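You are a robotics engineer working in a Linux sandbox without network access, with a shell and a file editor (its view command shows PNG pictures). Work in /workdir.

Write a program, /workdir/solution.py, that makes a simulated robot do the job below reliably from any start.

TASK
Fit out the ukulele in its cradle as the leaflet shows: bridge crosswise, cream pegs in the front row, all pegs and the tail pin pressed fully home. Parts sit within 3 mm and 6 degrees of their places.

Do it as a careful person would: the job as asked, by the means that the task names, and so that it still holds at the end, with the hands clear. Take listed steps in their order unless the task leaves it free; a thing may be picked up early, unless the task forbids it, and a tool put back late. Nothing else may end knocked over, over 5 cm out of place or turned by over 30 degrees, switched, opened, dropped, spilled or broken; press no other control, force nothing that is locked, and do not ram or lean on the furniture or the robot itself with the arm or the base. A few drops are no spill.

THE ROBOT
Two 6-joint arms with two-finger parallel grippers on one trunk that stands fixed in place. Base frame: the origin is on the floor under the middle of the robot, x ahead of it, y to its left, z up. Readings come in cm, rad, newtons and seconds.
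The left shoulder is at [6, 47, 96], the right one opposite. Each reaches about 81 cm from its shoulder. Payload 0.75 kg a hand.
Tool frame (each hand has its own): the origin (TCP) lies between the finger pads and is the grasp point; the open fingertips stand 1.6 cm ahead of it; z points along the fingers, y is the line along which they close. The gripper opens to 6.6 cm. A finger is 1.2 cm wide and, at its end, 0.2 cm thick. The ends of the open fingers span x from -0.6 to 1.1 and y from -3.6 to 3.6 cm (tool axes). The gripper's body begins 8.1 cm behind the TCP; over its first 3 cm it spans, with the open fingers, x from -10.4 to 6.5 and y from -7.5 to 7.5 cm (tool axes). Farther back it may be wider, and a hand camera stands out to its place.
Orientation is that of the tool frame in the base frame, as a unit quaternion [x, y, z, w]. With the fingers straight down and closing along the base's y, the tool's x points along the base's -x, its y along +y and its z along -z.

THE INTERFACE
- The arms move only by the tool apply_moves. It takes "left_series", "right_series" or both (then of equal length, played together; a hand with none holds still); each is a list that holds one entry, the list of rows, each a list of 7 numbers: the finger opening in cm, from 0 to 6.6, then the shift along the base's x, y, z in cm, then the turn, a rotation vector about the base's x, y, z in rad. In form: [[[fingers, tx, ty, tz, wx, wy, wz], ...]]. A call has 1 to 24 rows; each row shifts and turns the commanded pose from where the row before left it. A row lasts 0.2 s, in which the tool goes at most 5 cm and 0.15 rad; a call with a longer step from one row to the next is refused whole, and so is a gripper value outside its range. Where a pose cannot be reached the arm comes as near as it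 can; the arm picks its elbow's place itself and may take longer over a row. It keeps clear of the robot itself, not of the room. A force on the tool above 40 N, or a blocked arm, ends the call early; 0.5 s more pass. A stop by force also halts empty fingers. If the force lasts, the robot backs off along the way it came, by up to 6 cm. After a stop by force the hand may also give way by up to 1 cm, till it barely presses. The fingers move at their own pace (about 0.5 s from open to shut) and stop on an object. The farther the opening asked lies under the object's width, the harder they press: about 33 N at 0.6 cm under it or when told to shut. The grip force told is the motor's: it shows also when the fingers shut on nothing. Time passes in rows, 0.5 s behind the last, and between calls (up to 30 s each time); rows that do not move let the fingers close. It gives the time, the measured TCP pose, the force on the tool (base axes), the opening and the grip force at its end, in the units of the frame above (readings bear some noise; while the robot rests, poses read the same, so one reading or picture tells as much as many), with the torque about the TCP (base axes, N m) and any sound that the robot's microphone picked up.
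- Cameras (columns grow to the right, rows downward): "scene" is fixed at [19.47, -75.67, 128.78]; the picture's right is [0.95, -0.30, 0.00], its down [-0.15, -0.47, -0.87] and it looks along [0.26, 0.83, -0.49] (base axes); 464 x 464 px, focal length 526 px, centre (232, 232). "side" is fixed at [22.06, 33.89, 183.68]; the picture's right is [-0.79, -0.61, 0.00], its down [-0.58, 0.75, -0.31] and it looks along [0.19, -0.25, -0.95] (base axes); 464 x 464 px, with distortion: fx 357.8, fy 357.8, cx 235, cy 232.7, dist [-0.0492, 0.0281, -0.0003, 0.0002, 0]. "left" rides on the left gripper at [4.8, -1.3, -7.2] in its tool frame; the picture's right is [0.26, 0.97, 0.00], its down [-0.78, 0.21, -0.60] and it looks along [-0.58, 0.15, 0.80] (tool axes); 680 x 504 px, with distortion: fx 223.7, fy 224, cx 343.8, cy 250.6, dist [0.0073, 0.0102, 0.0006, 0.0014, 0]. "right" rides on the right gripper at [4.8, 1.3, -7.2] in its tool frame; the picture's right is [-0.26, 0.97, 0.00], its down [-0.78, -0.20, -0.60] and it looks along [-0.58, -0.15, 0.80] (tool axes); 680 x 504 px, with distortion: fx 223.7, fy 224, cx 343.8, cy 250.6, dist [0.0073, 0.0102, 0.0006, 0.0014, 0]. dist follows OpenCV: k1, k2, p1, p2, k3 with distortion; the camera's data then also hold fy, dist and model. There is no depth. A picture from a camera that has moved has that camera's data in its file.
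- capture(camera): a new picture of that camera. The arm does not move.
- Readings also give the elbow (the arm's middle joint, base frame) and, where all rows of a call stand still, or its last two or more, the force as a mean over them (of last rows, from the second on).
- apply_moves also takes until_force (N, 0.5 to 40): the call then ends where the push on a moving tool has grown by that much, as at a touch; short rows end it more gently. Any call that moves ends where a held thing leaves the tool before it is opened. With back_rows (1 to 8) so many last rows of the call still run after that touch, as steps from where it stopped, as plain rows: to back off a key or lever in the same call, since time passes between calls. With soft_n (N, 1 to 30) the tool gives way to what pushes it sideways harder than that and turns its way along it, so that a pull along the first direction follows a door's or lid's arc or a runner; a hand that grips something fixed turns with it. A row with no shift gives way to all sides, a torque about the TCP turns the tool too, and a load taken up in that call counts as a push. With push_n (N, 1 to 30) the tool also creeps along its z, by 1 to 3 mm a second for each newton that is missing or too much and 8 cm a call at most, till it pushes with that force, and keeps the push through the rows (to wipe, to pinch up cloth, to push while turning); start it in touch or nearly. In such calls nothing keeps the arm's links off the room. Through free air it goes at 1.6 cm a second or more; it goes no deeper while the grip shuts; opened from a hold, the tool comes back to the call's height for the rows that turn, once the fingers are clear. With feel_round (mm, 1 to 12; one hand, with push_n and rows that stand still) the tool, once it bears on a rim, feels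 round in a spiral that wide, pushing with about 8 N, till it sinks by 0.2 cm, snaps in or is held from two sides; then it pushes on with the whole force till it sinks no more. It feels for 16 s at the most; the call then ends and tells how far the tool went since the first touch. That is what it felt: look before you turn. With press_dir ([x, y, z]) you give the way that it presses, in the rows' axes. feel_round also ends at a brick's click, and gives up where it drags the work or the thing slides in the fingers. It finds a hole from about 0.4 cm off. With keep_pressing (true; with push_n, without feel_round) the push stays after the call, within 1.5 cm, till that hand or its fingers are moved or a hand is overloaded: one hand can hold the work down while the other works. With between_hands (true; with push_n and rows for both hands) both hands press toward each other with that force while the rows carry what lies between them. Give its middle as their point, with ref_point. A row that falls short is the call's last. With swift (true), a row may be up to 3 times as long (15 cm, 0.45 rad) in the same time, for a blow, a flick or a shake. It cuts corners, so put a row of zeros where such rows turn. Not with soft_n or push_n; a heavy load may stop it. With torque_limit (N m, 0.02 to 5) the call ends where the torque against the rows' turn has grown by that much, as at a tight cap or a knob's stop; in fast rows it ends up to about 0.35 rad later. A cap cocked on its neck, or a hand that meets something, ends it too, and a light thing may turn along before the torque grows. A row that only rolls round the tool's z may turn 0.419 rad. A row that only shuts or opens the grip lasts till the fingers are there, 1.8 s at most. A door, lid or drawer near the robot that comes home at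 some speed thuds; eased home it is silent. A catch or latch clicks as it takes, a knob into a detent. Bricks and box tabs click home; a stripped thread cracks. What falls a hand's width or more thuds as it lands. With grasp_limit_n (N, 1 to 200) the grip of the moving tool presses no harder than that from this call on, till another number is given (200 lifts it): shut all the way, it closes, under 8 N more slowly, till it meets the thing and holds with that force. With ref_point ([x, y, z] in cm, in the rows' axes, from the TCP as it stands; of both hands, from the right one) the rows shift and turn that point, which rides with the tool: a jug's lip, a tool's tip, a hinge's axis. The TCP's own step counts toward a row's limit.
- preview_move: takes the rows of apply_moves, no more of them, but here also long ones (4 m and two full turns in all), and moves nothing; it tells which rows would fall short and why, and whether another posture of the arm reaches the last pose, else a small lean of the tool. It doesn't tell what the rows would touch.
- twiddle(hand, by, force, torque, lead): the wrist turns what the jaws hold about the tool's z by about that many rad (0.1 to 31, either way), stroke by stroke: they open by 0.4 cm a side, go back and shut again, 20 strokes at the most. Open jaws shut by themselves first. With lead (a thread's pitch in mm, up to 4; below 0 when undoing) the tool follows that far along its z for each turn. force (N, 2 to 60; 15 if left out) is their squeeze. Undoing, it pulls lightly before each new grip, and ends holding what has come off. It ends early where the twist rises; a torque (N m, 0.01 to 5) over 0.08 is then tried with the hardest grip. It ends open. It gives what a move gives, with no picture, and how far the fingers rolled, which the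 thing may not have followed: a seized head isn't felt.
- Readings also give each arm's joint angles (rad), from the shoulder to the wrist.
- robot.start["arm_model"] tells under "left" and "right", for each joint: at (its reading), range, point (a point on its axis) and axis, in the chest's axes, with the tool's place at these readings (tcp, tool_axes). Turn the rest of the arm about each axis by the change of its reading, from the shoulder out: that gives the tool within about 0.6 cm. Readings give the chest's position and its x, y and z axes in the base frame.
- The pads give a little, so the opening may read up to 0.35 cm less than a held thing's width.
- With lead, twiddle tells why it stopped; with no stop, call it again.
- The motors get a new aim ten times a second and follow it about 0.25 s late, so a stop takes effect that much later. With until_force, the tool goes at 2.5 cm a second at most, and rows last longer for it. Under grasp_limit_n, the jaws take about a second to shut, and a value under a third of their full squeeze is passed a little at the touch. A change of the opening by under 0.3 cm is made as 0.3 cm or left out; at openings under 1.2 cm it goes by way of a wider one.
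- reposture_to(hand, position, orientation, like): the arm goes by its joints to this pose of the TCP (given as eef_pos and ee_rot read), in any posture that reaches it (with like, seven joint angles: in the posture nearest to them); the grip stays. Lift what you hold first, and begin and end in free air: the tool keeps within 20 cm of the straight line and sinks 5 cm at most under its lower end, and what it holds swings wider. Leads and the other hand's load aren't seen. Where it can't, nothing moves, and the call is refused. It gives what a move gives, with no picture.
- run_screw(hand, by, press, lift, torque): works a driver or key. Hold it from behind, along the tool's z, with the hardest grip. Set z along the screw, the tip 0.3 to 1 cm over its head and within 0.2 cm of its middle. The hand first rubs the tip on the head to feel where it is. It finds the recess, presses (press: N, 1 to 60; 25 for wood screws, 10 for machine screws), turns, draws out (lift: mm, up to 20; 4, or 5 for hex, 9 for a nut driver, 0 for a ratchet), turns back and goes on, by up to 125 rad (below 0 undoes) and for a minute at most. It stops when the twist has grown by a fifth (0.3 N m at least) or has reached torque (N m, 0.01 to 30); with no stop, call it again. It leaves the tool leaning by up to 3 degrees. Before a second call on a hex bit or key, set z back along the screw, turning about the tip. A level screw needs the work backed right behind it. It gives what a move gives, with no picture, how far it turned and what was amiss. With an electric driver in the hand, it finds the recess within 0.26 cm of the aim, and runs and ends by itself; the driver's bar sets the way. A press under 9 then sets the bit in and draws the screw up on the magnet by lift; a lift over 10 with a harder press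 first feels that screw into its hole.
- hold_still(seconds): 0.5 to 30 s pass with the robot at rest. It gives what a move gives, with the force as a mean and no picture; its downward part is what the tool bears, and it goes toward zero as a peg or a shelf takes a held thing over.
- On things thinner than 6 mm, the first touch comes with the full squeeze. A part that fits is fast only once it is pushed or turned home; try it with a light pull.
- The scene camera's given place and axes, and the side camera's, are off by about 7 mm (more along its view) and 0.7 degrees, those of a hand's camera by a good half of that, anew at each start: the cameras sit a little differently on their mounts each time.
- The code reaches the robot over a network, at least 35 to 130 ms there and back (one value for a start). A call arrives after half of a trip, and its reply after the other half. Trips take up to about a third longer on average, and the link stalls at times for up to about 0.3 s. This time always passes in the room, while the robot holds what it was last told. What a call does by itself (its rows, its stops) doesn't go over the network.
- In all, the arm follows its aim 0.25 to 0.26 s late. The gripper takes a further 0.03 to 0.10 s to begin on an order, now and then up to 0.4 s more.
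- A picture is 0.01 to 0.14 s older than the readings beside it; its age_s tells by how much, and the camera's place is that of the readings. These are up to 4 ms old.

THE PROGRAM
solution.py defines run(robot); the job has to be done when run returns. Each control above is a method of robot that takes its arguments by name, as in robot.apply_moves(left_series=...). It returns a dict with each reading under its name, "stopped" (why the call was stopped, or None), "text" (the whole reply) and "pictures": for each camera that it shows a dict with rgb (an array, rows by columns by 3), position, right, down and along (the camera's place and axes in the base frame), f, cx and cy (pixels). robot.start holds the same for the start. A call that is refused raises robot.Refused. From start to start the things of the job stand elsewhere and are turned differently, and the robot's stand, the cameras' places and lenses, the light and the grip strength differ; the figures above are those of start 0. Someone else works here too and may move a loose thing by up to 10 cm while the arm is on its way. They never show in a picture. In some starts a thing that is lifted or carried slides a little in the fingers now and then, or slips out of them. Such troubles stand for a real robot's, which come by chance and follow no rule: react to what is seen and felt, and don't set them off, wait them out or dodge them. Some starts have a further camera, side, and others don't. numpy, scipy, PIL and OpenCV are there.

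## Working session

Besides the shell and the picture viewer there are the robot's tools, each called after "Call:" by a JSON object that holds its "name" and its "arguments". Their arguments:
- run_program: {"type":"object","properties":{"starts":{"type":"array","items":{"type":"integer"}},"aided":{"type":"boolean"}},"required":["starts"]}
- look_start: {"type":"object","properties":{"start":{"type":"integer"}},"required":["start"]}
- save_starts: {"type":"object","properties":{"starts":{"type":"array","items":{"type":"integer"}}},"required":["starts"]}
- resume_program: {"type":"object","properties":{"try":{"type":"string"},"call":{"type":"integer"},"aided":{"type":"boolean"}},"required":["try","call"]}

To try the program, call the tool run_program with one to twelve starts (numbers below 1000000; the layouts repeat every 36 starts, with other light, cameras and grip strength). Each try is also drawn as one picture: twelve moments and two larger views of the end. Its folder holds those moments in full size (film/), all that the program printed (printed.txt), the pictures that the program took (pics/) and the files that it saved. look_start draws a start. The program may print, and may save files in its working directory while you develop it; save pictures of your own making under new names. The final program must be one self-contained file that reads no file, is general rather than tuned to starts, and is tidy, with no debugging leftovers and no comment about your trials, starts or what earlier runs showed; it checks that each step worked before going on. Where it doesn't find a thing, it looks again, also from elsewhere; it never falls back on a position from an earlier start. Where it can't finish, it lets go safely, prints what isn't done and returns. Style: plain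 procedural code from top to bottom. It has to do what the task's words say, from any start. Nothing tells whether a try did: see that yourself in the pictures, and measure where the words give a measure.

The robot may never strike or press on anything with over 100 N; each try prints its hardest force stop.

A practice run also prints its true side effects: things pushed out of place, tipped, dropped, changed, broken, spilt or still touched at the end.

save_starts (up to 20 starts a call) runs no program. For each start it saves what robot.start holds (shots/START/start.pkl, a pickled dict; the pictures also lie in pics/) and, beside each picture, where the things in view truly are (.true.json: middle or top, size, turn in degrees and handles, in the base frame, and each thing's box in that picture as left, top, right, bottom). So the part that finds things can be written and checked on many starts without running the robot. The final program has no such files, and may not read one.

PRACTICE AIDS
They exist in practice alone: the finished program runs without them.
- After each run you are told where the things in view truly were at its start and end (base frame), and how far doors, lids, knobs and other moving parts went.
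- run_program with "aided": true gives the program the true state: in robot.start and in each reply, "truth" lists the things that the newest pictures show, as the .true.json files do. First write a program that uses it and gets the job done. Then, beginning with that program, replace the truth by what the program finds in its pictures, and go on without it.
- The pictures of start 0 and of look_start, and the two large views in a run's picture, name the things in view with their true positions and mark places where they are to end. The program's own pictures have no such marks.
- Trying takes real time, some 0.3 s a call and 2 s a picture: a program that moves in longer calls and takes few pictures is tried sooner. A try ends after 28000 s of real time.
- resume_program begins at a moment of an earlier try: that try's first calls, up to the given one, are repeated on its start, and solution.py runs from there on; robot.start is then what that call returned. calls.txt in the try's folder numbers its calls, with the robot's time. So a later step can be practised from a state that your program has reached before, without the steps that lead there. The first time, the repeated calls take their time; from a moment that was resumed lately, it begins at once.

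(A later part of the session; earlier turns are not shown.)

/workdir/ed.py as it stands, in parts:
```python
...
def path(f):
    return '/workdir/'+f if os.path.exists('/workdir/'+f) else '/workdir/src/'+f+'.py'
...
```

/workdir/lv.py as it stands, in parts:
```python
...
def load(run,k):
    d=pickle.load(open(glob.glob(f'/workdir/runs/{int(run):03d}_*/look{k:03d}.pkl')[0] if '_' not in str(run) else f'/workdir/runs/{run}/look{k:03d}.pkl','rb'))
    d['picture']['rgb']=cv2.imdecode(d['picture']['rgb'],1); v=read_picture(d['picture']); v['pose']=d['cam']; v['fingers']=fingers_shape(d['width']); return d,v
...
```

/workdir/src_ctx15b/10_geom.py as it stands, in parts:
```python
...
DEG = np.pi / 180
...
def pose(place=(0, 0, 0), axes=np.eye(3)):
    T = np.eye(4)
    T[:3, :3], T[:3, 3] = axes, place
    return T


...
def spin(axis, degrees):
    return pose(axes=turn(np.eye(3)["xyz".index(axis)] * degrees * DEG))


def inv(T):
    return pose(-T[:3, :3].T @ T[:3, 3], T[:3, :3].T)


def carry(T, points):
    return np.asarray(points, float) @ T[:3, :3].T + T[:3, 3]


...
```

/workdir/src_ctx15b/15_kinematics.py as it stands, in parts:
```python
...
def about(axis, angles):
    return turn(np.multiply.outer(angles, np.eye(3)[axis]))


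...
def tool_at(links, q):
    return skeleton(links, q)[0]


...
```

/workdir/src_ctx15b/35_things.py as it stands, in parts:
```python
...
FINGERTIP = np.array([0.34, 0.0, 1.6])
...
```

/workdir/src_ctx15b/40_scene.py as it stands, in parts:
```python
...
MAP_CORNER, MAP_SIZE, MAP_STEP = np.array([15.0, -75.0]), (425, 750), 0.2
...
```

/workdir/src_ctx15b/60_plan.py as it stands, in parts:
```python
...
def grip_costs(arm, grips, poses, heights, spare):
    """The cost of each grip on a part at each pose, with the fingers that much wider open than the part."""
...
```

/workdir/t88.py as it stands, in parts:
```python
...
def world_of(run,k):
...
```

View /workdir/v/a.png

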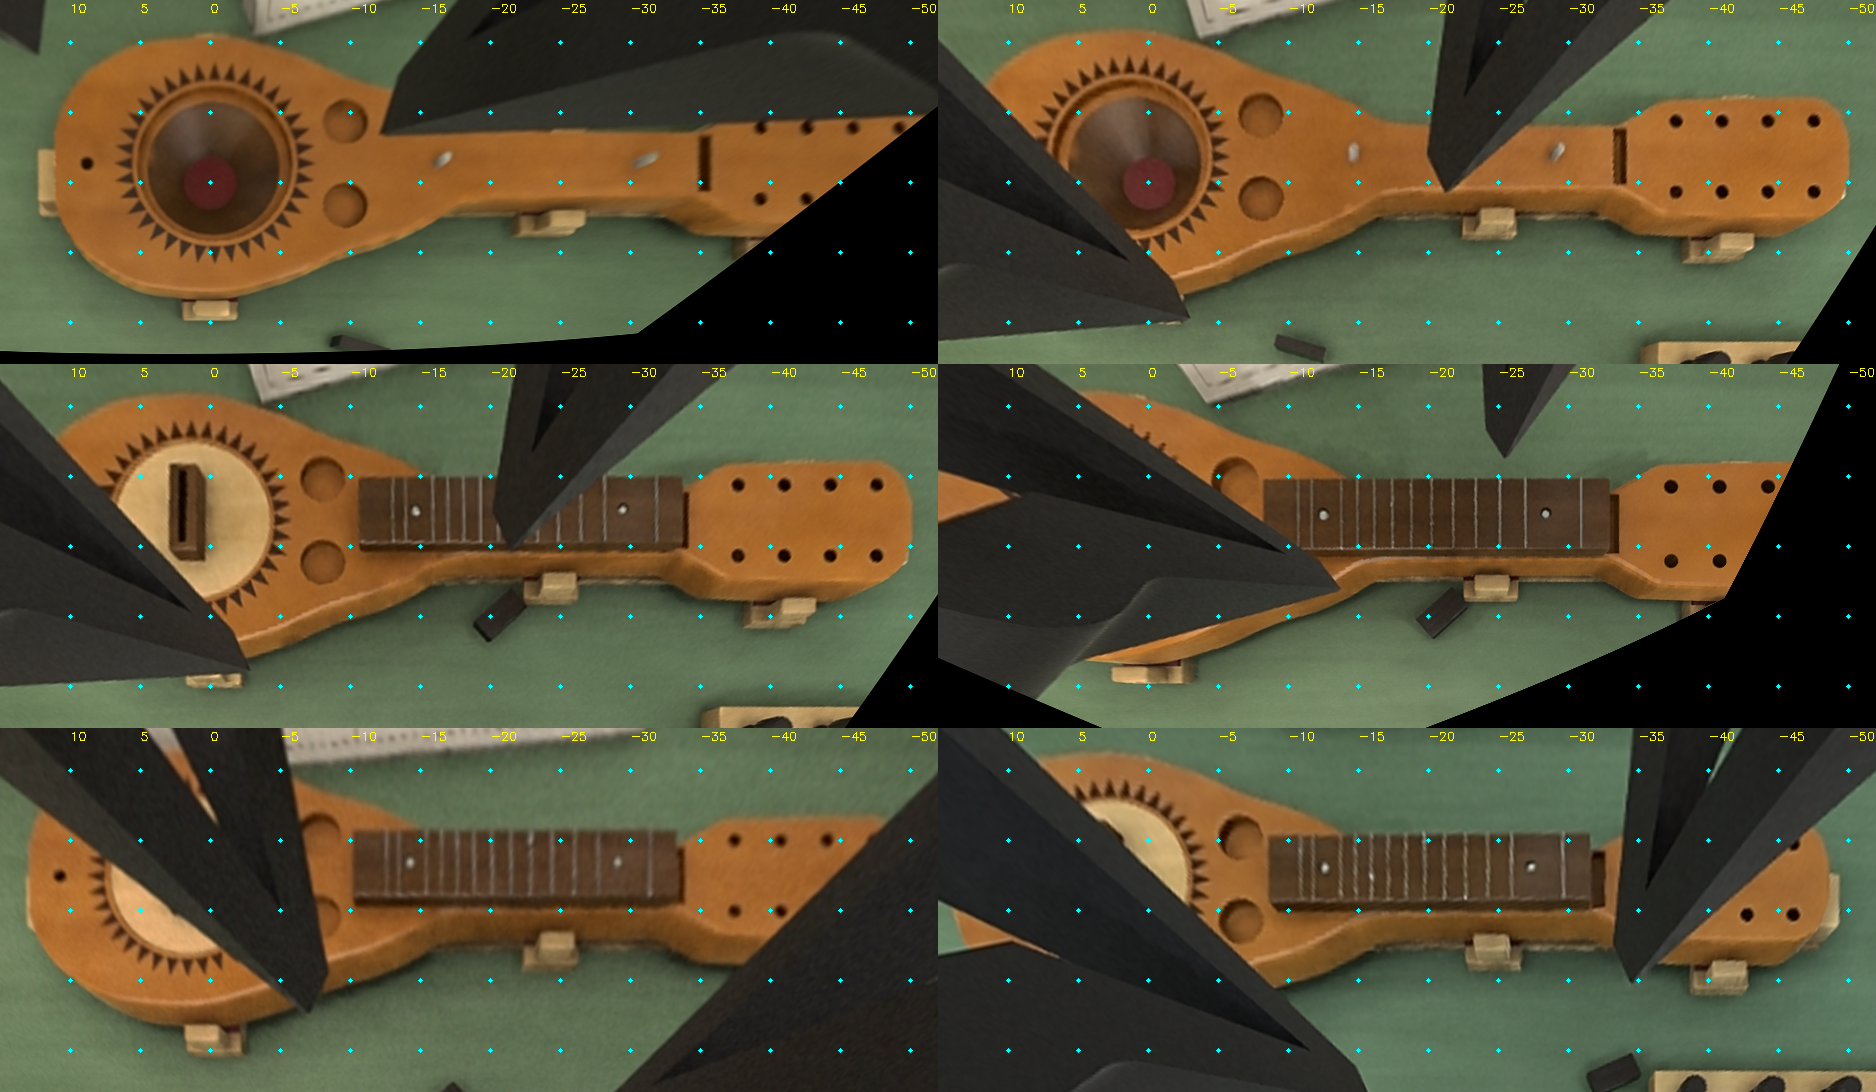

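```bash
cd /workdir && awk '/===== fretboard/{f=1} f{print} /===== nut/{exit}' runs/044_start295/log.txt | cut -c1-170 | head -40; diff <(sed -n '/^def let_go/,/^# ---/p;/^def set_down/,/^def put_aside/p;/^def bottom_out/,/^def line_up/p' src_ctx13b/75_hands.py) <(sed -n '/^def let_go/,/^# ---/p;/^def set_down/,/^def put_aside/p;/^def bottom_out/,/^def line_up/p' src/75_hands.py); rm -f v/a.png; python3 lv.py 044_start295 33 34 35 36 37 38 c=nut r=130
```

```text
23 fit_part ===== fretboard True 34 calls; now 89 t 162.4 cpu 27.91 wall 201.71
28 survey 13
28 survey 0
28 survey 0
28 find nut True [34.76, 37.68, 73.97] 0.01
30 see_standing True [34.73, 37.68, 73.97] uku 0.00/0 nut 0.81/55 nut 0.81/55
31 see_standing True [34.77, 37.68, 73.97] uku 0.00/0 nut 0.86/66 nut 0.86/66
32 see_held -21.71 +62.52 h -0.52 +0.77 r +2.3 -20.9 -28.6 F [4, 0, -9] w 0.67 [0.8, 0.18, 1.57] nut 0.71/64 nut 0.30/17 nut 0.74/59
32 pick nut True left cost 1.71 w 0.8 tilt -0.0 True
33 see_held -20.52 +30.68 h -1.76 -1.35 r -5.9 -4.0 -88.9 F [-2, 6, 6] w 0.67 [0.94, 0.2, 1.61] uku 0.48/49 nut 0.74/67 nut 0.90/57
34 see_held -20.16 +30.16 h -2.67 -2.60 r -0.4 +1.1 +89.0 F [-9, 15, 8] w 0.67 [0.97, 0.21, 1.61] uku 0.65/51 nut 0.71/65 nut 0.73/66
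34 sink 0.25 -19.97 +30.13 h -2.65 -2.60 r -0.2 -0.9 -89.9 [-4, 4, 13]
34 sink 0.4 -19.96 +30.14 h -2.65 -2.60 r -0.2 -0.9 -89.9 [-1, 0, 15]
34 sink 0.55 -19.96 +30.14 h -2.65 -2.60 r -0.2 -1.0 -89.9 [4, -8, 16]
35 set_down True [36.0, 6.0, 73.97] [36.18, 5.66, 75.06] 1.37 nut 0.00/0 nut 0.00/0 nut 0.67/56
36 see_standing True [36.33, 5.64, 74.96] nut 0.00/0 nut 0.00/0 nut 0.66/46
37 see_standing True [36.34, 5.64, 74.91] uku 0.75/257 nut 0.71/53 nut 0.71/53
37 see_held -19.15 +29.97 h -0.07 +0.11 r +1.0 -4.2 -85.4 F [0, -1, -8] w 0.0 [0.93, 0.0, 3.22] 
37 pick nut False right cost 0.92 w 0.8 tilt 11.01 False
38 find nut True [36.36, 5.92, 73.97] 0.0
39 see_standing True [36.37, 5.94, 73.97] uku 0.72/299 nut 0.83/57 nut 0.83/57
40 see_standing True [36.37, 5.94, 73.97] uku 0.70/188 nut 0.79/60 nut 0.79/60
41 see_held -19.06 +30.42 h -0.78 -0.74 r -0.6 -0.4 -84.6 F [2, 3, -8] w 0.67 [0.82, -0.01, 3.14] uku 0.69/265 nut 0.75/40 nut 0.75/40
41 pick nut True right cost 1.79 w 0.8 tilt 15.97 False
42 see_held -0.05 -0.16 h +5.46 +5.85 r -5.1 +5.0 +0.8 F [-14, -8, 1] w 0.67 [0.81, -0.01, 3.16] uku 0.94/401 nut 0.79/42 nut 0.83/44
43 see_held +0.06 +0.05 h +1.46 +1.76 r -3.8 +4.0 -0.1 F [3, 2, 5] w 0.67 [0.8, -0.01, 3.18] uku 0.98/462 nut 0.96/51
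44 see_held -0.12 +0.04 h +0.59 +0.88 r -3.7 +3.8 +0.1 F [3, 2, 4] w 0.67 [0.8, -0.01, 3.19] uku 0.97/447 nut 1.00/35
44 line_up 2 -0.12 +0.04 h +0.59 +0.88 r -3.7 +3.8 +0.1
44 sink 0.3 -0.28 -0.02 h +0.17 +0.49 r -4.0 +4.2 +0.1 [0, 0, 4]
44 sink 0.2 -0.39 -0.10 h -0.08 +0.25 r -4.3 +4.4 +0.1 [2, -1, 2]
44 sink 0.2 -0.49 -0.05 h -0.23 +0.12 r -4.3 +4.6 +0.1 [-1, 0, 4]
44 sink 0.2 -0.54 -0.03 h -0.28 +0.07 r -4.4 +4.6 +0.1 [-4, -2, 6]
44 sink 0.1 -0.54 -0.03 h -0.29 +0.07 r -4.4 +4.7 +0.1 [-12, -7, 6]
44 sink 0.1 -0.43 -0.03 h -0.27 +0.07 r -4.4 +4.5 +0.1 [-3, -2, 7]
44 sink 0.1 -0.42 -0.03 h -0.27 +0.07 r -4.4 +4.4 +0.1 [-8, -5, 8]
44 sink 0.1 -0.28 +0.04 h -0.31 -0.00 r -4.2 +4.1 +0.3 [4, 2, 8]
44 sink 0.2 -0.26 +0.05 h -0.31 -0.00 r -4.1 +4.0 +0.2 [-8, -5, 7]
44 sink 0.1 -0.15 +0.06 h -0.30 +0.00 r -4.0 +3.8 +0.3 [-4, -3, 8]
44 sink 0.1 -0.12 +0.06 h -0.33 -0.04 r -4.0 +3.7 +0.4 [-1, -1, 9]
44 sink 0.1 -0.11 +0.06 h -0.34 -0.05 r -3.9 +3.7 +0.2 [-10, -7, 7]
```

View /workdir/v/a.png

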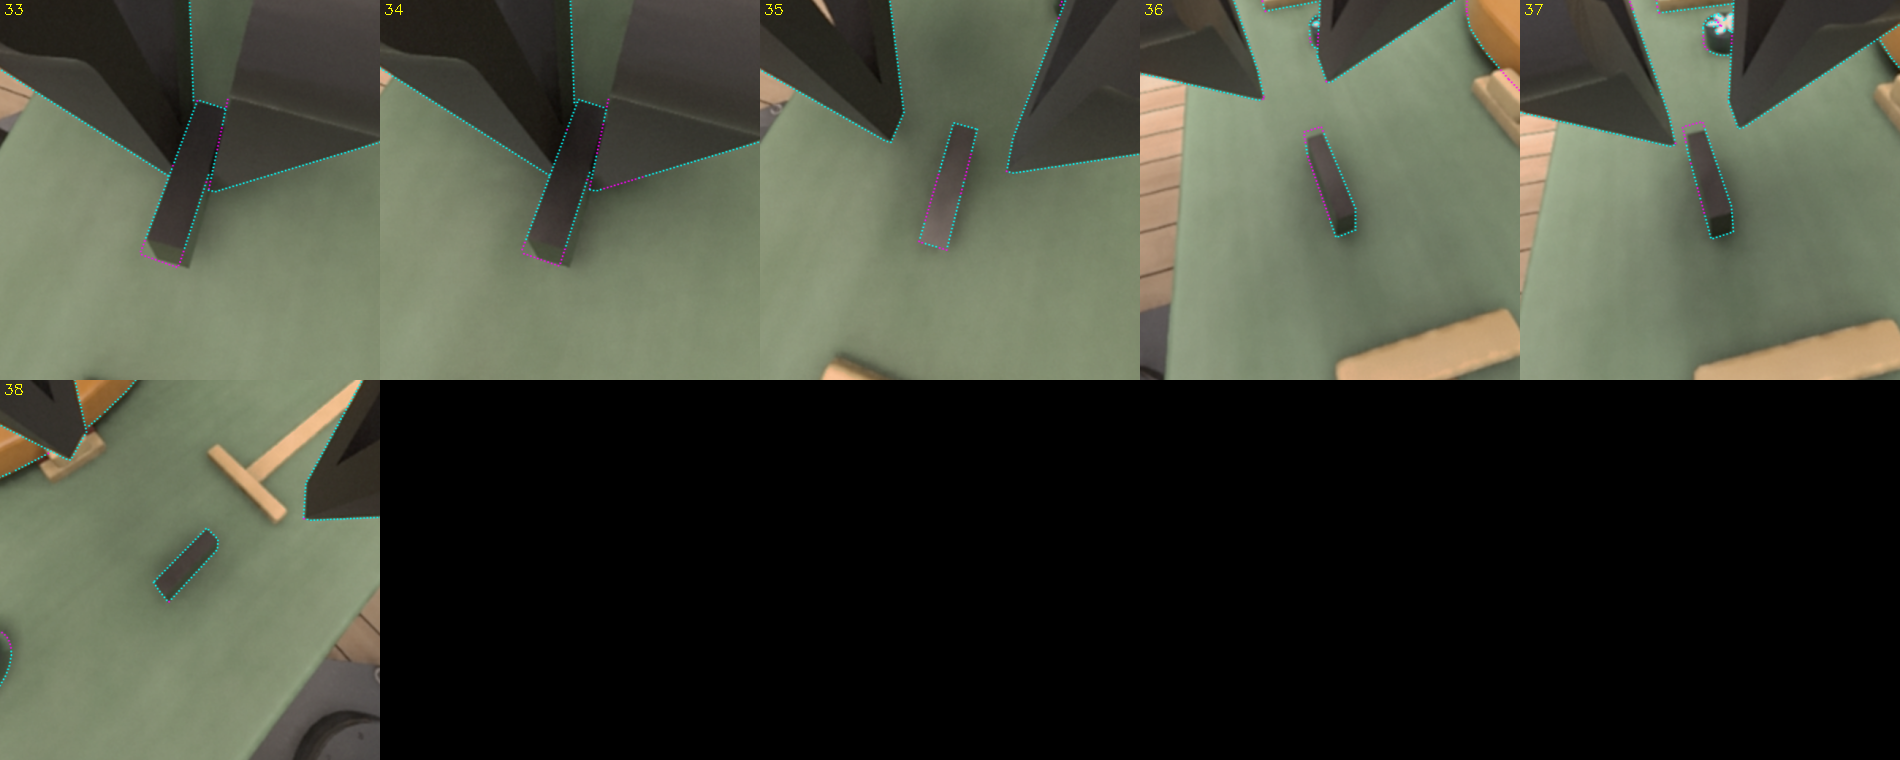

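```bash
cd /workdir && cat > t90.py <<'EOF'
from t88 import *
w=world_of('044_start288',40); arm=w['things']['right']; arm['local']=tool_at(arm['links'],arm['q']); H=np.full(MAP_SIZE,74,np.float32)
for roll in (0,180):
  for h in (0.4,1.4):
    print('roll',roll,'fingertip height',h); print('tilt  ',' '.join('%4d'%t for t in range(-45,66,5)))
    for r in (30,35,40,45,50,55,60,65,70):
        tools=np.array([pose([6+r,-47,74+h],about(1,(180-t)*DEG))@spin('z',roll)@pose(-FINGERTIP) for t in range(-45,66,5)])
        c=grip_costs(arm,(tools,np.full(len(tools),3.6)),np.eye(4)[None],H,1.0)[0]
        print('%4d  '%r,' '.join('%4.0f'%min(x,99) for x in c))
print(arm['links'])
EOF
python3 t90.py; cat dev/drop.py dev/first.py
```

```text
roll 0 fingertip height 0.4
tilt    -45  -40  -35  -30  -25  -20  -15  -10   -5    0    5   10   15   20   25   30   35   40   45   50   55   60   65
  30     75   56   29   14    5    2    1    1    1    1    1    4   99   99   99   99   99   99   99   99   99   99   99
  35     75   56   29   14    5    2    1    1    0    0    1    1    8   99   99   99   99   99   99   99   99   99   99
  40     77   56   29   14    5    2    1    1    0    0    0    1    2   99   99   99   99   99   99   99   99   99   99
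  45     99   99   36   15    5    2    1    1    0    0    0    0    1    2   99   99   99   99   99   99   99   99   99
  50     99   99   99   99   99    4    1    1    0    0    0    0    0    1    4   99   99   99   99   99   99   99   99
  55     99   99   99   99   99   99   99    9    1    0    0    0    0    0    1    6   99   99   99   99   99   99   99
  60     99   99   99   99   99   99   99   99   99   99    4    0    0    0    0    2    8   99   99   99   99   99   99
  65     99   99   99   99   99   99   99   99   99   99   99   99   99    3    0    1    2    8   99   99   99   99   99
  70     99   99   99   99   99   99   99   99   99   99   99   99   99   99   99   99    8    5    7   99   99   99   99
roll 0 fingertip height 1.4
tilt    -45  -40  -35  -30  -25  -20  -15  -10   -5    0    5   10   15   20   25   30   35   40   45   50   55   60   65
  30     75   49   29   14    5    2    1    1    0    1    1    2   99   99   99   99   99   99   99   99   99   99   99
  35     75   49   29   14    5    2    1    1    0    0    0    1    4   99   99   99   99   99   99   99   99   99   99
  40     76   49   29   14    5    2    1    1    0    0    0    1    1    9   99   99   99   99   99   99   99   99   99
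  45     99   99   33   14    5    2    1    1    0    0    0    0    1    2   99   99   99   99   99   99   99   99   99
  50     99   99   99   99   19    3    1    1    0    0    0    0    0    1    2   99   99   99   99   99   99   99   99
  55     99   99   99   99   99   99   99    8    1    0    0    0    0    0    1    4   99   99   99   99   99   99   99
  60     99   99   99   99   99   99   99   99   99   99    3    0    0    0    0    1    5   99   99   99   99   99   99
  65     99   99   99   99   99   99   99   99   99   99   99   99   99    2    0    0    1    5   99   99   99   99   99
  70     99   99   99   99   99   99   99   99   99   99   99   99   99   99   99   99    5    3    4   99   99   99   99
roll 180 fingertip height 0.4
tilt    -45  -40  -35  -30  -25  -20  -15  -10   -5    0    5   10   15   20   25   30   35   40   45   50   55   60   65
  30     99   99   99   99   99   99   99   99   99   99   99   99   99   99   99   99   99   99   99   99   99   99   99
  35     99   99   99   99   99   99   99   99   99   99   99   99   99   99   99   99   99   99   99   99   99   99   99
  40     99   99   99   99   99   99   99   99   99   99   99   99   99   99   99   99   99   99   99   99   99   99   99
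  45     99   99   99   99   99   99   99   99   99   99   99   99   99   99   99   99   99   99   99   99   99   99   99
  50     99   99   99   99   99   99   99   99   99   99   99   99   99   99   99   99   99   99   99   99   99   99   99
  55     99   99   99   99   99   99   99   99   99   99   99   99   99   99   99   99   99   99   99   99   99   99   99
  60     99   99   99   99   99   99   99   99   99   99   99   99   99   99   99   99   99   99   99   99   99   99   99
  65     99   99   99   99   99   99   99   99   99   99   99   99   99   99   99   99   99   99   99   99   99   99   99
  70     99   99   99   99   99   99   99   99   99   99   99   99   99   99   99   99   99   99   99   99   99   99   99
roll 180 fingertip height 1.4
tilt    -45  -40  -35  -30  -25  -20  -15  -10   -5    0    5   10   15   20   25   30   35   40   45   50   55   60   65
  30     99   99   99   99   99   99   99   99   99   99   99   99   99   99   99   99   99   99   99   99   99   99   99
  35     99   99   99   99   99   99   99   99   99   99   99   99   99   99   99   99   99   99   99   99   99   99   99
  40     99   99   99   99   99   99   99   99   99   99   99   99   99   99   99   99   99   99   99   99   99   99   99
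  45     99   99   99   99   99   99   99   99   99   99   99   99   99   99   99   99   99   99   99   99   99   99   99
  50     99   99   99   99   99   99   99   99   99   99   99   99   99   99   99   99   99   99   99   99   99   99   99
  55     99   99   99   99   99   99   99   99   99   99   99   99   99   99   99   99   99   99   99   99   99   99   99
  60     99   99   99   99   99   99   99   99   99   99   99   99   99   99   99   99   99   99   99   99   99   99   99
  65     99   99   99   99   99   99   99   99   99   99   99   99   99   99   99   99   99   99   99   99   99   99   99
  70     99   99   99   99   99   99   99   99   99   99   99   99   99   99   99   99   99   99   99   99   99   99   99
{'shoulder': array([  6.01, -46.99,  96.  ]), 'upper': np.float64(30.59070447047599), 'rest': np.float64(1.3747636069442981), 'fore': np.float64(29.995868048782988), 'hand': np.float64(19.97110662932828), 'sense': 1.0, 'limits': array([[-3.054,  3.054],
       [-1.815,  1.222],
       [ 0.035,  3.107],
       [-3.054,  3.054],
       [-1.833,  2.199],
       [-3.054,  3.054]])}

# forced drops: each listed part is let fall at its first lift
BUDGET.update(looks=420, wall=3300)
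ONLY = ["nut", "tail pin", "medallion 1", "black peg 1", "black peg 2", "black peg 4", "cream peg 1", "cream peg 2", "cream peg 4"]
PICKING, DROPPED, DICE = [], set(), np.random.default_rng(int(time.time() * 1000) % 100000)
_pick2, _move2, _fit_part2 = pick, move, fit_part
def pick(world, part, plan):
    PICKING[:] = [part]
    try: return _pick2(world, part, plan)
    finally: PICKING.clear()
def move(world, arm, *goals, **k):
    r = _move2(world, arm, *goals, **k)
    if PICKING and k.get("free") is False and PICKING[0]["name"] not in DROPPED and held(PICKING[0]):
        DROPPED.add(PICKING[0]["name"]); a = DICE.uniform(0, 7)
        _move2(world, arm, twisted(arm["local"], np.r_[0.8 * np.cos(a), 0.8 * np.sin(a), 0, DICE.normal(0, 0.15, 2), 0]), pace=1.0, free=False)
        fingers_to(world, arm, 5); fingers_to(world, arm, 0); say("DROP", PICKING[0]["name"])
    return r
def fit_part(world, part):
    return _fit_part2(world, part) if part["name"] in ONLY else False


traced("draw_near", lambda r, n, p: [n, p.get("last")])
_fit_part = fit_part
def fit_part(world, part):
    if part["name"] != "soundboard": raise RuntimeError("budget")
    return _fit_part(world, part)
```

```bash
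cd /workdir && for d in runs/03[1-9]_start* runs/04[0-4]_start*; do [ -f $d/log.txt ] && awk -v d=$d '/ pick /{p=$3; if(p=="nut"){pk=$5" c"$7" w"$9" t"$11; n=0; g=prev}} /line_up/{n++} /enter ----- nut/{split(d,a,"start"); m=a[2]%36; L="B"; if(m==0||m==1||m==2||m==8||m==13||m==16||m==23||m==32||m==33)L="A"; if(m==15||m==31)L="C"; if(m==29)L="D"; if(m==27)L="E"; print L, substr(d,6), pk, $5, "lineups",n, g} /see_held/{match($0,/w [0-9.]+ \[[^]]*\]/); prev=substr($0,RSTART,RLENGTH)}' $d/log.txt; done | sort | awk '$1!="B" || $9>2' | cut -c1-120; grep -v "^[0-9]* see_held.*xxx" runs/044_start290/log.txt | awk '$1==34||$1==36' | cut -c1-100 | head -50
```

```text
A 031_start104 right c5.05 w0.8 t35.79 True lineups 3 w 0.68 [1.52, 0.03, 2.88]
A 031_start109 right c5.06 w0.8 t40.67 True lineups 2 w 0.67 [1.55, -0.04, 2.6]
A 031_start116 right c6.01 w0.8 t40.68 True lineups 3 w 0.67 [1.38, -0.0, 2.8]
A 037_start216 right c5.78 w0.8 t35.81 True lineups 2 w 0.67 [1.44, -0.0, 2.79]
A 037_start217 right c6.57 w0.8 t40.81 True lineups 1 w 0.67 [1.63, 0.01, 2.76]
A 037_start218 right c3.75 w0.8 t36.02 True lineups 1 w 0.68 [1.45, -0.02, 2.79]
A 037_start224 right c5.56 w0.8 t40.77 True lineups 2 w 0.67 [1.66, -0.05, 2.81]
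A 037_start229 right c6.29 w0.8 t40.82 True lineups 1 w 0.67 [1.6, -0.01, 2.79]
A 037_start232 right c6.35 w0.8 t35.79 True lineups 1 w 0.67 [1.35, 0.02, 2.96]
A 037_start239 right c5.5 w0.8 t35.98 True lineups 1 w 0.67 [1.2, -0.0, 2.82]
A 037_start248 right c4.61 w0.8 t35.81 True lineups 2 w 0.66 [1.47, 0.04, 2.93]
A 037_start249 right c4.26 w0.8 t35.82 True lineups 1 w 0.67 [1.45, 0.03, 2.83]
A 040_start275 right c5.05 w0.8 t35.81 True lineups 2 w 0.68 [1.45, -0.01, 2.88]
A 040_start284 right c4.76 w0.8 t35.85 True lineups 2 w 0.67 [1.51, -0.02, 2.74]
A 040_start285 right c6.44 w0.8 t35.85 True lineups 2 w 0.67 [1.47, -0.01, 2.89]
A 044_start289 right c5.04 w0.8 t40.83 True lineups 2 w 0.67 [1.49, -0.03, 2.75]
A 044_start290 right c4.57 w0.8 t35.95 False lineups 10 w 0.67 [1.66, 0.13, 2.94]
A 044_start296 right c5.59 w0.8 t40.75 True lineups 1 w 0.68 [1.59, 0.01, 2.8]
B 031_start100 right c0.96 w0.8 t5.93 True lineups 3 w 0.67 [0.53, -0.14, 3.3]
B 036_start204 right c0.76 w0.8 t5.85 True lineups 3 w 0.68 [0.71, -0.05, 3.09]
B 039_start257 right c1.51 w0.8 t20.91 True lineups 3 w 0.68 [1.09, -0.02, 3.06]
B 039_start262 right c1.1 w0.8 t15.83 True lineups 6 w 0.67 [1.03, -0.0, 3.21]
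B 044_start291 right c0.95 w0.8 t15.94 True lineups 4 w 0.66 [0.8, 0.01, 3.15]
C 036_start211 right c0.96 w0.8 t5.82 True lineups 2 w 0.68 [0.68, -0.01, 3.25]
C 038_start231 right c0.76 w0.8 t5.8 True lineups 2 w 0.68 [0.75, -0.04, 3.1]
C 040_start283 right c1.73 w0.8 t10.86 True lineups 1 w 0.66 [0.66, -0.01, 3.3]
D 036_start209 right c0.98 w0.8 t10.86 True lineups 2 w 0.67 [0.89, -0.01, 3.21]
D 040_start281 right c0.96 w0.8 t10.96 True lineups 3 w 0.66 [0.86, -0.02, 3.24]
E 031_start135 right c2.9 w0.8 t25.77 True lineups 1 w 0.68 [1.19, 0.0, 2.9]
E 036_start207 right c2.96 w0.8 t30.81 True lineups 6 w 0.66 [1.33, 0.11, 3.13]
E 037_start243 right c1.48 w0.8 t30.83 True lineups 1 w 0.68 [1.27, -0.01, 2.88]
E 040_start279 right c1.46 w0.8 t25.81 True lineups 4 w 0.66 [1.23, 0.18, 3.23]
34 see_held -0.24 +0.05 h +0.85 +1.14 r -3.9 +3.9 +0.2 F [4, 4, 5] w 0.67 [1.64, 0.12, 2.98] uku 0.9
34 line_up 2 -0.24 +0.05 h +0.85 +1.14 r -3.9 +3.9 +0.2
34 sink 0.42 -0.30 +0.02 h +0.51 +0.81 r -3.9 +4.0 -0.1 [0, 1, 4]
34 sink 0.26 -0.30 -0.01 h +0.38 +0.68 r -4.0 +4.0 -0.0 [4, 4, 5]
34 sink 0.2 -0.36 -0.05 h +0.06 +0.38 r -4.4 +4.2 +0.3 [-7, -8, 3]
34 sink 0.2 -0.52 -0.10 h -0.21 +0.12 r -4.5 +4.3 +0.2 [-3, -2, 5]
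34 sink 0.2 -0.52 -0.10 h -0.21 +0.12 r -4.5 +4.3 +0.2 [-11, -10, 5]
34 sink 0.1 -0.52 -0.10 h -0.20 +0.13 r -4.4 +4.3 +0.1 [-21, -19, 4]
34 sink 0.1 -0.29 +0.03 h -0.30 -0.01 r -4.0 +3.8 +0.1 [13, 14, 4]
34 sink 0.2 -0.17 +0.04 h -0.38 -0.11 r -3.9 +3.5 +0.2 [-10, -10, 6]
34 sink 0.2 -0.19 +0.04 h -0.39 -0.11 r -3.5 +3.8 -0.1 [-20, -20, 5]
34 sink 0.1 -0.17 +0.05 h -0.39 -0.11 r -3.5 +3.7 -0.1 [-18, -17, 5]
34 sink 0.1 -0.06 +0.10 h -0.45 -0.18 r -3.1 +3.6 -0.1 [8, 10, 6]
34 sink 0.2 -0.05 +0.09 h -0.44 -0.17 r -3.0 +3.6 -0.1 [-21, -18, 6]
34 sink 0.1 -0.04 +0.09 h -0.44 -0.17 r -3.0 +3.6 -0.1 [-20, -20, 6]
34 sink 0.1 +0.15 +0.14 h -0.42 -0.18 r -2.7 +3.2 -0.1 [-6, -4, 6]
34 sink 0.1 +0.16 +0.14 h -0.43 -0.19 r -2.7 +3.2 -0.1 [-5, -4, 6]
34 sink 0.1 +0.19 +0.15 h -0.44 -0.20 r -2.4 +3.3 -0.2 [-20, -18, 6]
34 sink 0.1 +0.24 +0.15 h -0.44 -0.20 r -2.4 +3.3 -0.1 [-20, -16, 6]
34 sink 0.1 +0.24 +0.15 h -0.44 -0.20 r -2.4 +3.3 -0.1 [-23, -19, 7]
34 sink 0.1 +0.29 +0.18 h -0.41 -0.18 r -2.2 +3.2 -0.1 [-6, -2, 9]
36 see_held -0.07 -0.14 h +0.71 +0.99 r -4.1 +3.6 -0.9 F [11, 12, -2] w 0.67 [1.79, -0.07, 2.92] uku
36 line_up 6 -0.07 -0.14 h +0.71 +0.99 r -4.1 +3.6 -0.9
36 sink 0.35 -0.21 -0.24 h +0.52 +0.82 r -4.7 +3.8 -0.6 [4, 2, 5]
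36 sink 0.26 -0.38 -0.18 h +0.19 +0.52 r -5.3 +4.0 -0.2 [-4, -3, 4]
36 sink 0.2 -0.40 -0.20 h +0.11 +0.44 r -5.3 +4.1 -0.2 [-2, -3, 6]
36 sink 0.2 -0.40 -0.20 h +0.08 +0.41 r -5.4 +4.1 -0.1 [-2, -3, 5]
36 sink 0.35 -0.43 -0.19 h -0.13 +0.20 r -5.3 +4.2 -0.2 [-11, -12, 6]
36 sink 0.2 -0.49 -0.16 h -0.18 +0.17 r -5.4 +4.3 +0.1 [-9, -10, 7]
36 sink 0.1 -0.46 +0.08 h -0.21 +0.13 r -4.8 +4.2 +0.3 [-2, -1, 5]
36 sink 0.1 -0.45 +0.07 h -0.25 +0.09 r -4.8 +4.3 +0.3 [-12, -12, 7]
36 sink 0.1 -0.41 +0.07 h -0.25 +0.08 r -4.5 +4.2 +0.1 [-10, -10, 7]
36 sink 0.1 -0.20 +0.07 h -0.23 +0.09 r -4.2 +4.1 +0.2 [-8, -8, 6]
36 sink 0.1 -0.01 +0.11 h -0.22 +0.07 r -3.6 +3.8 +0.0 [-4, -5, 6]
36 sink 0.1 +0.01 +0.10 h -0.23 +0.06 r -3.6 +3.8 +0.0 [-11, -11, 8]
36 sink 0.1 +0.11 +0.08 h -0.21 +0.06 r -3.4 +3.6 -0.1 [-3, -1, 8]
36 sink 0.1 +0.12 +0.09 h -0.23 +0.05 r -3.4 +3.7 +0.1 [-10, -7, 10]
36 sink 0.1 +0.13 +0.11 h -0.22 +0.05 r -3.0 +3.7 -0.2 [-15, -12, 12]
36 sink 0.1 +0.18 +0.19 h -0.24 +0.02 r -2.7 +3.6 -0.2 [-6, 0, 11]
36 sink 0.1 +0.19 +0.18 h -0.24 +0.02 r -2.8 +3.5 -0.1 [-20, -16, 11]
```

```bash
cd /workdir && cat > t91.py <<'EOF'
from lv import *
import re,os
for d in sorted(glob.glob('/workdir/runs/0[34]*_start*')):
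    if not os.path.exists(d+'/log.txt'): continue
    L=open(d+'/log.txt').read().split('\n')
    for i,l in enumerate(L):
        m=re.match(r'(\d+) pick nut True (\w+) cost (\S+) w 0.8 tilt (\S+) False',l)
        if not m: continue
        k=int(m[1]); n=0
        for l2 in L[i:]:
            n+='line_up' in l2
            if 'enter ---' in l2 or 'fit_part' in l2: break
        try: D=[pickle.load(open(d+'/look%03d.pkl'%j,'rb')) for j in (k,k+2)]
        except Exception: continue
        f=lambda S:carry(inv(S['nut'])@S[m[2]],np.array([FINGERTIP,FINGERTIP+[0.5,0,0]]))
        try: a,b=f(D[0]['before']),f(D[1]['after'])
        except Exception: continue
        print(d[14:],'tilt %.0f'%float(m[4]),'tip by readings x %.2f z %.2f | seen x %.2f z %.2f corner %.2f'%(abs(a[0,0]),a[0,2],abs(b[0,0]),b[0,2],b[:,2].min()),'lineups',n)
EOF
python3 t91.py | sort -k3 -n
```

```text
031_start153 tilt 1 tip by readings x 0.02 z 1.61 | seen x 0.11 z 1.67 corner 1.64 lineups 1
038_start225 tilt 1 tip by readings x 0.04 z 1.60 | seen x 0.09 z 1.69 corner 1.66 lineups 2
039_start261 tilt 1 tip by readings x 0.11 z 1.66 | seen x 0.01 z 1.65 corner 1.61 lineups 1
031_start100 tilt 6 tip by readings x 0.11 z 1.66 | seen x 0.16 z 1.72 corner 1.62 lineups 3
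031_start130 tilt 6 tip by readings x 0.02 z 1.55 | seen x 0.15 z 1.55 corner 1.46 lineups 1
036_start202 tilt 6 tip by readings x 0.03 z 1.54 | seen x 0.05 z 1.46 corner 1.38 lineups 1
036_start204 tilt 6 tip by readings x 0.15 z 1.56 | seen x 0.09 z 1.54 corner 1.46 lineups 3
036_start211 tilt 6 tip by readings x 0.06 z 1.69 | seen x 0.02 z 1.71 corner 1.62 lineups 2
038_start222 tilt 6 tip by readings x 0.01 z 1.54 | seen x 0.02 z 1.51 corner 1.44 lineups 1
038_start231 tilt 6 tip by readings x 0.08 z 1.55 | seen x 0.16 z 1.57 corner 1.49 lineups 2
039_start258 tilt 6 tip by readings x 0.19 z 1.25 | seen x 0.31 z 1.24 corner 1.16 lineups 2
039_start263 tilt 6 tip by readings x 0.17 z 1.52 | seen x 0.19 z 1.57 corner 1.49 lineups 1
039_start270 tilt 6 tip by readings x 0.02 z 1.83 | seen x 0.03 z 1.90 corner 1.81 lineups 1
039_start270 tilt 6 tip by readings x 0.06 z 1.56 | seen x 0.14 z 1.39 corner 1.23 lineups 1
044_start292 tilt 6 tip by readings x 0.04 z 1.48 | seen x 0.07 z 1.55 corner 1.47 lineups 1
044_start297 tilt 6 tip by readings x 0.06 z 1.61 | seen x 0.05 z 1.63 corner 1.55 lineups 1
031_start107 tilt 11 tip by readings x 0.02 z 1.70 | seen x 0.00 z 1.61 corner 1.48 lineups 2
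031_start115 tilt 11 tip by readings x 0.15 z 1.71 | seen x 0.02 z 1.74 corner 1.61 lineups 1
036_start200 tilt 11 tip by readings x 0.04 z 1.64 | seen x 0.12 z 1.55 corner 1.42 lineups 1
036_start209 tilt 11 tip by readings x 0.26 z 1.74 | seen x 0.08 z 1.74 corner 1.61 lineups 2
038_start219 tilt 11 tip by readings x 0.03 z 1.50 | seen x 0.06 z 1.57 corner 1.44 lineups 1
038_start227 tilt 11 tip by readings x 0.01 z 1.12 | seen x 0.06 z 1.19 corner 1.06 lineups 1
038_start228 tilt 11 tip by readings x 0.03 z 1.60 | seen x 0.12 z 1.63 corner 1.50 lineups 2
038_start233 tilt 11 tip by readings x 0.05 z 1.82 | seen x 0.58 z 0.28 corner 0.28 lineups 1
039_start259 tilt 11 tip by readings x 0.23 z 1.33 | seen x 0.25 z 1.36 corner 1.24 lineups 1
039_start264 tilt 11 tip by readings x 0.06 z 1.64 | seen x 0.04 z 1.61 corner 1.49 lineups 1
039_start269 tilt 11 tip by readings x 0.06 z 1.75 | seen x 0.00 z 1.80 corner 1.69 lineups 1
039_start271 tilt 11 tip by readings x 0.17 z 1.46 | seen x 0.19 z 1.68 corner 1.55 lineups 1
040_start272 tilt 11 tip by readings x 0.06 z 1.62 | seen x 0.14 z 1.66 corner 1.53 lineups 1
040_start276 tilt 11 tip by readings x 0.03 z 1.74 | seen x 0.08 z 1.71 corner 1.58 lineups 1
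040_start281 tilt 11 tip by readings x 0.09 z 1.78 | seen x 0.07 z 1.75 corner 1.63 lineups 3
040_start283 tilt 11 tip by readings x 0.03 z 1.78 | seen x 0.16 z 1.83 corner 1.71 lineups 1
044_start293 tilt 11 tip by readings x 0.10 z 1.62 | seen x 0.00 z 1.66 corner 1.55 lineups 2
044_start294 tilt 11 tip by readings x 0.33 z 1.77 | seen x 12.09 z 2.27 corner 2.27 lineups 0
031_start142 tilt 16 tip by readings x 0.09 z 1.45 | seen x 0.16 z 1.49 corner 1.32 lineups 1
038_start220 tilt 16 tip by readings x 0.02 z 1.79 | seen x 0.03 z 1.85 corner 1.69 lineups 1
038_start226 tilt 16 tip by readings x 0.09 z 1.77 | seen x 0.10 z 1.77 corner 1.61 lineups 1
038_start233 tilt 16 tip by readings x 0.02 z 1.80 | seen x 0.01 z 1.86 corner 1.72 lineups 1
039_start262 tilt 16 tip by readings x 0.09 z 1.76 | seen x 0.09 z 1.77 corner 1.60 lineups 6
039_start269 tilt 16 tip by readings x 0.20 z 1.92 | seen x 0.09 z 1.94 corner 1.76 lineups 1
040_start274 tilt 16 tip by readings x 0.10 z 1.72 | seen x 0.28 z 1.65 corner 1.48 lineups 1
044_start291 tilt 16 tip by readings x 0.04 z 1.59 | seen x 0.11 z 1.64 corner 1.47 lineups 4
044_start295 tilt 16 tip by readings x 0.00 z 1.63 | seen x 0.12 z 1.64 corner 1.47 lineups 1
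038_start221 tilt 21 tip by readings x 0.03 z 1.76 | seen x 0.10 z 1.75 corner 1.53 lineups 1
039_start257 tilt 21 tip by readings x 0.09 z 1.64 | seen x 0.05 z 1.66 corner 1.45 lineups 3
044_start286 tilt 21 tip by readings x 0.06 z 1.58 | seen x 0.01 z 1.73 corner 1.51 lineups 2
044_start287 tilt 21 tip by readings x 0.03 z 1.51 | seen x 0.03 z 1.59 corner 1.37 lineups 1
031_start135 tilt 26 tip by readings x 0.08 z 1.52 | seen x 0.08 z 1.57 corner 1.33 lineups 1
040_start279 tilt 26 tip by readings x 0.10 z 1.77 | seen x 0.01 z 1.89 corner 1.66 lineups 4
036_start207 tilt 31 tip by readings x 0.02 z 1.77 | seen x 0.06 z 1.86 corner 1.58 lineups 6
037_start243 tilt 31 tip by readings x 0.02 z 1.56 | seen x 0.04 z 1.59 corner 1.30 lineups 1
031_start104 tilt 36 tip by readings x 0.07 z 1.68 | seen x 0.09 z 1.75 corner 1.43 lineups 3
036_start205 tilt 36 tip by readings x 0.08 z 1.66 | seen x 0.10 z 1.62 corner 1.31 lineups 1
037_start216 tilt 36 tip by readings x 0.05 z 1.66 | seen x 0.09 z 1.62 corner 1.29 lineups 2
037_start218 tilt 36 tip by readings x 0.05 z 1.66 | seen x 0.11 z 1.62 corner 1.30 lineups 1
037_start232 tilt 36 tip by readings x 0.09 z 1.84 | seen x 0.08 z 1.69 corner 1.36 lineups 1
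037_start239 tilt 36 tip by readings x 0.14 z 1.43 | seen x 0.13 z 1.50 corner 1.19 lineups 1
037_start248 tilt 36 tip by readings x 0.00 z 1.69 | seen x 0.03 z 1.75 corner 1.44 lineups 2
037_start249 tilt 36 tip by readings x 0.10 z 1.59 | seen x 0.04 z 1.69 corner 1.38 lineups 1
038_start230 tilt 36 tip by readings x 0.11 z 1.58 | seen x 0.09 z 1.65 corner 1.32 lineups 1
039_start266 tilt 36 tip by readings x 0.07 z 1.56 | seen x 0.17 z 1.66 corner 1.35 lineups 1
040_start275 tilt 36 tip by readings x 0.02 z 1.68 | seen x 0.05 z 1.70 corner 1.39 lineups 2
040_start284 tilt 36 tip by readings x 0.10 z 1.68 | seen x 0.16 z 1.62 corner 1.30 lineups 2
040_start285 tilt 36 tip by readings x 0.07 z 1.73 | seen x 0.04 z 1.73 corner 1.42 lineups 2
044_start290 tilt 36 tip by readings x 0.18 z 1.90 | seen x 0.12 z 1.89 corner 1.57 lineups 10
031_start109 tilt 41 tip by readings x 0.17 z 1.59 | seen x 0.15 z 1.56 corner 1.21 lineups 2
031_start116 tilt 41 tip by readings x 0.12 z 1.59 | seen x 0.11 z 1.58 corner 1.24 lineups 3
037_start217 tilt 41 tip by readings x 0.06 z 1.76 | seen x 0.12 z 1.72 corner 1.37 lineups 1
037_start224 tilt 41 tip by readings x 0.09 z 1.75 | seen x 0.11 z 1.79 corner 1.45 lineups 2
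037_start229 tilt 41 tip by readings x 0.05 z 1.83 | seen x 0.09 z 1.72 corner 1.37 lineups 1
040_start277 tilt 41 tip by readings x 0.07 z 1.71 | seen x 0.16 z 1.75 corner 1.39 lineups 1
044_start289 tilt 41 tip by readings x 0.04 z 1.64 | seen x 0.00 z 1.63 corner 1.29 lineups 2
044_start296 tilt 41 tip by readings x 0.04 z 1.81 | seen x 0.02 z 1.73 corner 1.38 lineups 1
```

```bash
cd /workdir && ls | tr '\n' ' '; echo; grep -h "(-20 - tilt)\|tilt) / " src_*/60_plan.py | sort | uniq -c; grep -h " pick " runs/0[23]*/log.txt runs/04*/log.txt | awk '{for(i=1;i<=NF;i++) if($i=="tilt") t=$(i+1); if (t>50||t<-15) print}' | sed 's/^[0-9]* //' | awk '{print}' | sed 's/\.[0-9]* / /g' | sort | uniq -c | sort -k3 | head -70
```

```text
b.sh crops.py dev dv.py e1.py e10.py e2.py e3.py e4.py e5.py e6.py e7.py e8.py e9.py ed.py eng.py eng0.py explib.py expo.npy hu.py hues.pkl lg.sh lint.py lv.py m1.py m10.py m2.py m3.py m4.py m5.py m6.py m7.py m8.py m9.py med.pkl mkres.py mont.py pics pins.pkl pk.py plot.py runs shots sm.py solution.py src src_ctx10 src_ctx11 src_ctx12 src_ctx13a src_ctx13b src_ctx15a src_ctx15b src_ctx5 src_ctx6 src_ctx7 src_ctx8 start0 t.py t1.py t10.py t11.py t12.py t13.py t14.py t15.py t16.py t17.py t18.py t19.py t2.py t20.py t21.py t22.py t23.py t24.py t25.py t26.py t27.py t28.py t29.py t3.py t30.py t31.py t32.py t33.py t34.py t35.py t36.py t37.py t38.py t39.py t4.py t40.py t41.py t42.py t43.py t44.py t45.py t46.py t47.py t48.py t49.py t5.py t50.py t51.py t52.py t53.py t54.py t55.py t56.py t57.py t58.py t59.py t6.py t60.py t61.py t62.py t63.py t64.py t65.py t66.py t67.py t68.py t69.py t6b.py t7.py t70.py t71.py t72.py t73.py t74.py t75.py t76.py t77.py t78.py t79.py t8.py t80.py t81.py t82.py t83.py t84.py t85.py t86.py t87.py t88.py t89.py t9.py t90.py t91.py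 two.sh uk.pkl v ws.py 
      1                 axes, past = turn(-y * tilt * DEG) @ np.c_[np.cross(y, -UP), y, -UP], 0.4 * np.clip(abs(tilt) / 45 - 1, 0, 1) * is_round(part)
      7     excess = [(tilt - 12) / 42, (12 - tilt) / 25, (tilt - 35) / 17, (-20 - tilt) / 3, (skewed - 0.12) / 0.2]
      1     excess = [(tilt - 12) / 42, (12 - tilt) / 25, (tilt - 35) / 17, (skewed - 0.12) / 0.2]
      1 pick black peg 1 False left cost 20 w 1 tilt -37 True
      1 pick black peg 1 False right cost 7 w 1 tilt 60 False
      1 pick black peg 1 True right cost 33 w 1 tilt 57 True
      1 pick black peg 1 True right cost 6 w 1 tilt -45 False
      1 pick black peg 1 True right cost 8 w 1 tilt 55 False
      1 pick black peg 2 True right cost 6 w 1 tilt -45 False
      1 pick black peg 2 True right cost 6 w 1 tilt 60 False
      1 pick black peg 2 True right cost 7 w 1 tilt 55 False
      1 pick black peg 4 False right cost 9 w 1 tilt 60 False
      1 pick black peg 4 True left cost 6 w 1 tilt 60 True
      1 pick black peg 4 True right cost 5 w 1 tilt 55 False
      1 pick black peg 4 True right cost 7 w 1 tilt 55 False
      1 pick cream peg 1 True right cost 5 w 1 tilt 54 False
      1 pick cream peg 2 True right cost 10 w 1 tilt -55 False
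      1 pick cream peg 2 True right cost 6 w 1 tilt -35 False
      1 pick cream peg 2 True right cost 6 w 1 tilt 55 False
      1 pick cream peg 4 False right cost 6 w 1 tilt 60 False
      1 pick cream peg 4 True right cost 5 w 1 tilt 55 False
      1 pick cream peg 4 True right cost 7 w 1 tilt 55 False
      1 pick medallion 1 False right cost 23 w 2 tilt -40 True
      1 pick nut False right cost 13 w 3 tilt -40 True
      2 pick nut False right cost 20 w 3 tilt 55 False
      3 pick nut False right cost 21 w 3 tilt 55 False
      2 pick nut False right cost 26 w 3 tilt 55 False
      2 pick nut False right cost 27 w 3 tilt 55 False
      1 pick nut False right cost 30 w 3 tilt 55 False
      2 pick nut False right cost 31 w 3 tilt 55 False
      2 pick nut False right cost 32 w 3 tilt 55 False
      1 pick nut False right cost 33 w 3 tilt 55 False
      1 pick nut False right cost 35 w 3 tilt 55 False
      1 pick nut False right cost 4 w 3 tilt -15 False
      7 pick nut False right cost 7 w 3 tilt 50 False
      1 pick nut True left cost 10 w 3 tilt 55 True
      1 pick nut True left cost 14 w 3 tilt 55 True
      1 pick nut True left cost 25 w 3 tilt 60 True
      1 pick nut True right cost 10 w 3 tilt -40 False
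      1 pick nut True right cost 16 w 3 tilt 55 False
      1 pick nut True right cost 23 w 3 tilt 55 False
      1 pick nut True right cost 5 w 3 tilt -20 True
      1 pick saddle False left cost 12 w 4 tilt 58 False
      1 pick saddle False left cost 15 w 4 tilt 58 False
      1 pick saddle True left cost 13 w 4 tilt 58 False
      1 pick saddle True left cost 14 w 4 tilt 58 False
      1 pick saddle True left cost 33 w 4 tilt 55 True
      1 pick saddle True left cost 4 w 0 tilt -15 False
      4 pick saddle True left cost 4 w 0 tilt -16 False
      1 pick saddle True left cost 9 w 4 tilt -24 False
      1 pick saddle True left cost 9 w 4 tilt 61 False
      1 pick saddle True right cost 33 w 4 tilt 60 False
      1 pick soundboard False left cost 32 w 1 tilt 55 True
      1 pick soundboard False left cost 38 w 1 tilt 55 True
      1 pick soundboard False left cost 42 w 1 tilt 55 True
      1 pick soundboard False left cost 43 w 1 tilt 55 True
      1 pick soundboard False left cost 44 w 1 tilt 55 True
      1 pick soundboard False left cost 47 w 1 tilt 55 True
      2 pick soundboard False left cost 48 w 1 tilt 55 True
      1 pick tail pin False right cost 10 w 1 tilt 60 True
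      1 pick tail pin False right cost 11 w 1 tilt 50 False
      1 pick tail pin False right cost 19 w 1 tilt 52 True
      1 pick tail pin False right cost 23 w 1 tilt -22 True
      1 pick tail pin False right cost 6 w 1 tilt -45 True
      1 pick tail pin True left cost 8 w 1 tilt 60 False
      1 pick tail pin True left cost 9 w 1 tilt 59 False
      1 pick tail pin True right cost 10 w 1 tilt 55 False
      1 pick tail pin True right cost 10 w 1 tilt 60 True
      1 pick tail pin True right cost 6 w 1 tilt 55 True
      1 pick tail pin True right cost 7 w 1 tilt 60 True
      2 pick tail pin True right cost 8 w 1 tilt 60 True
```

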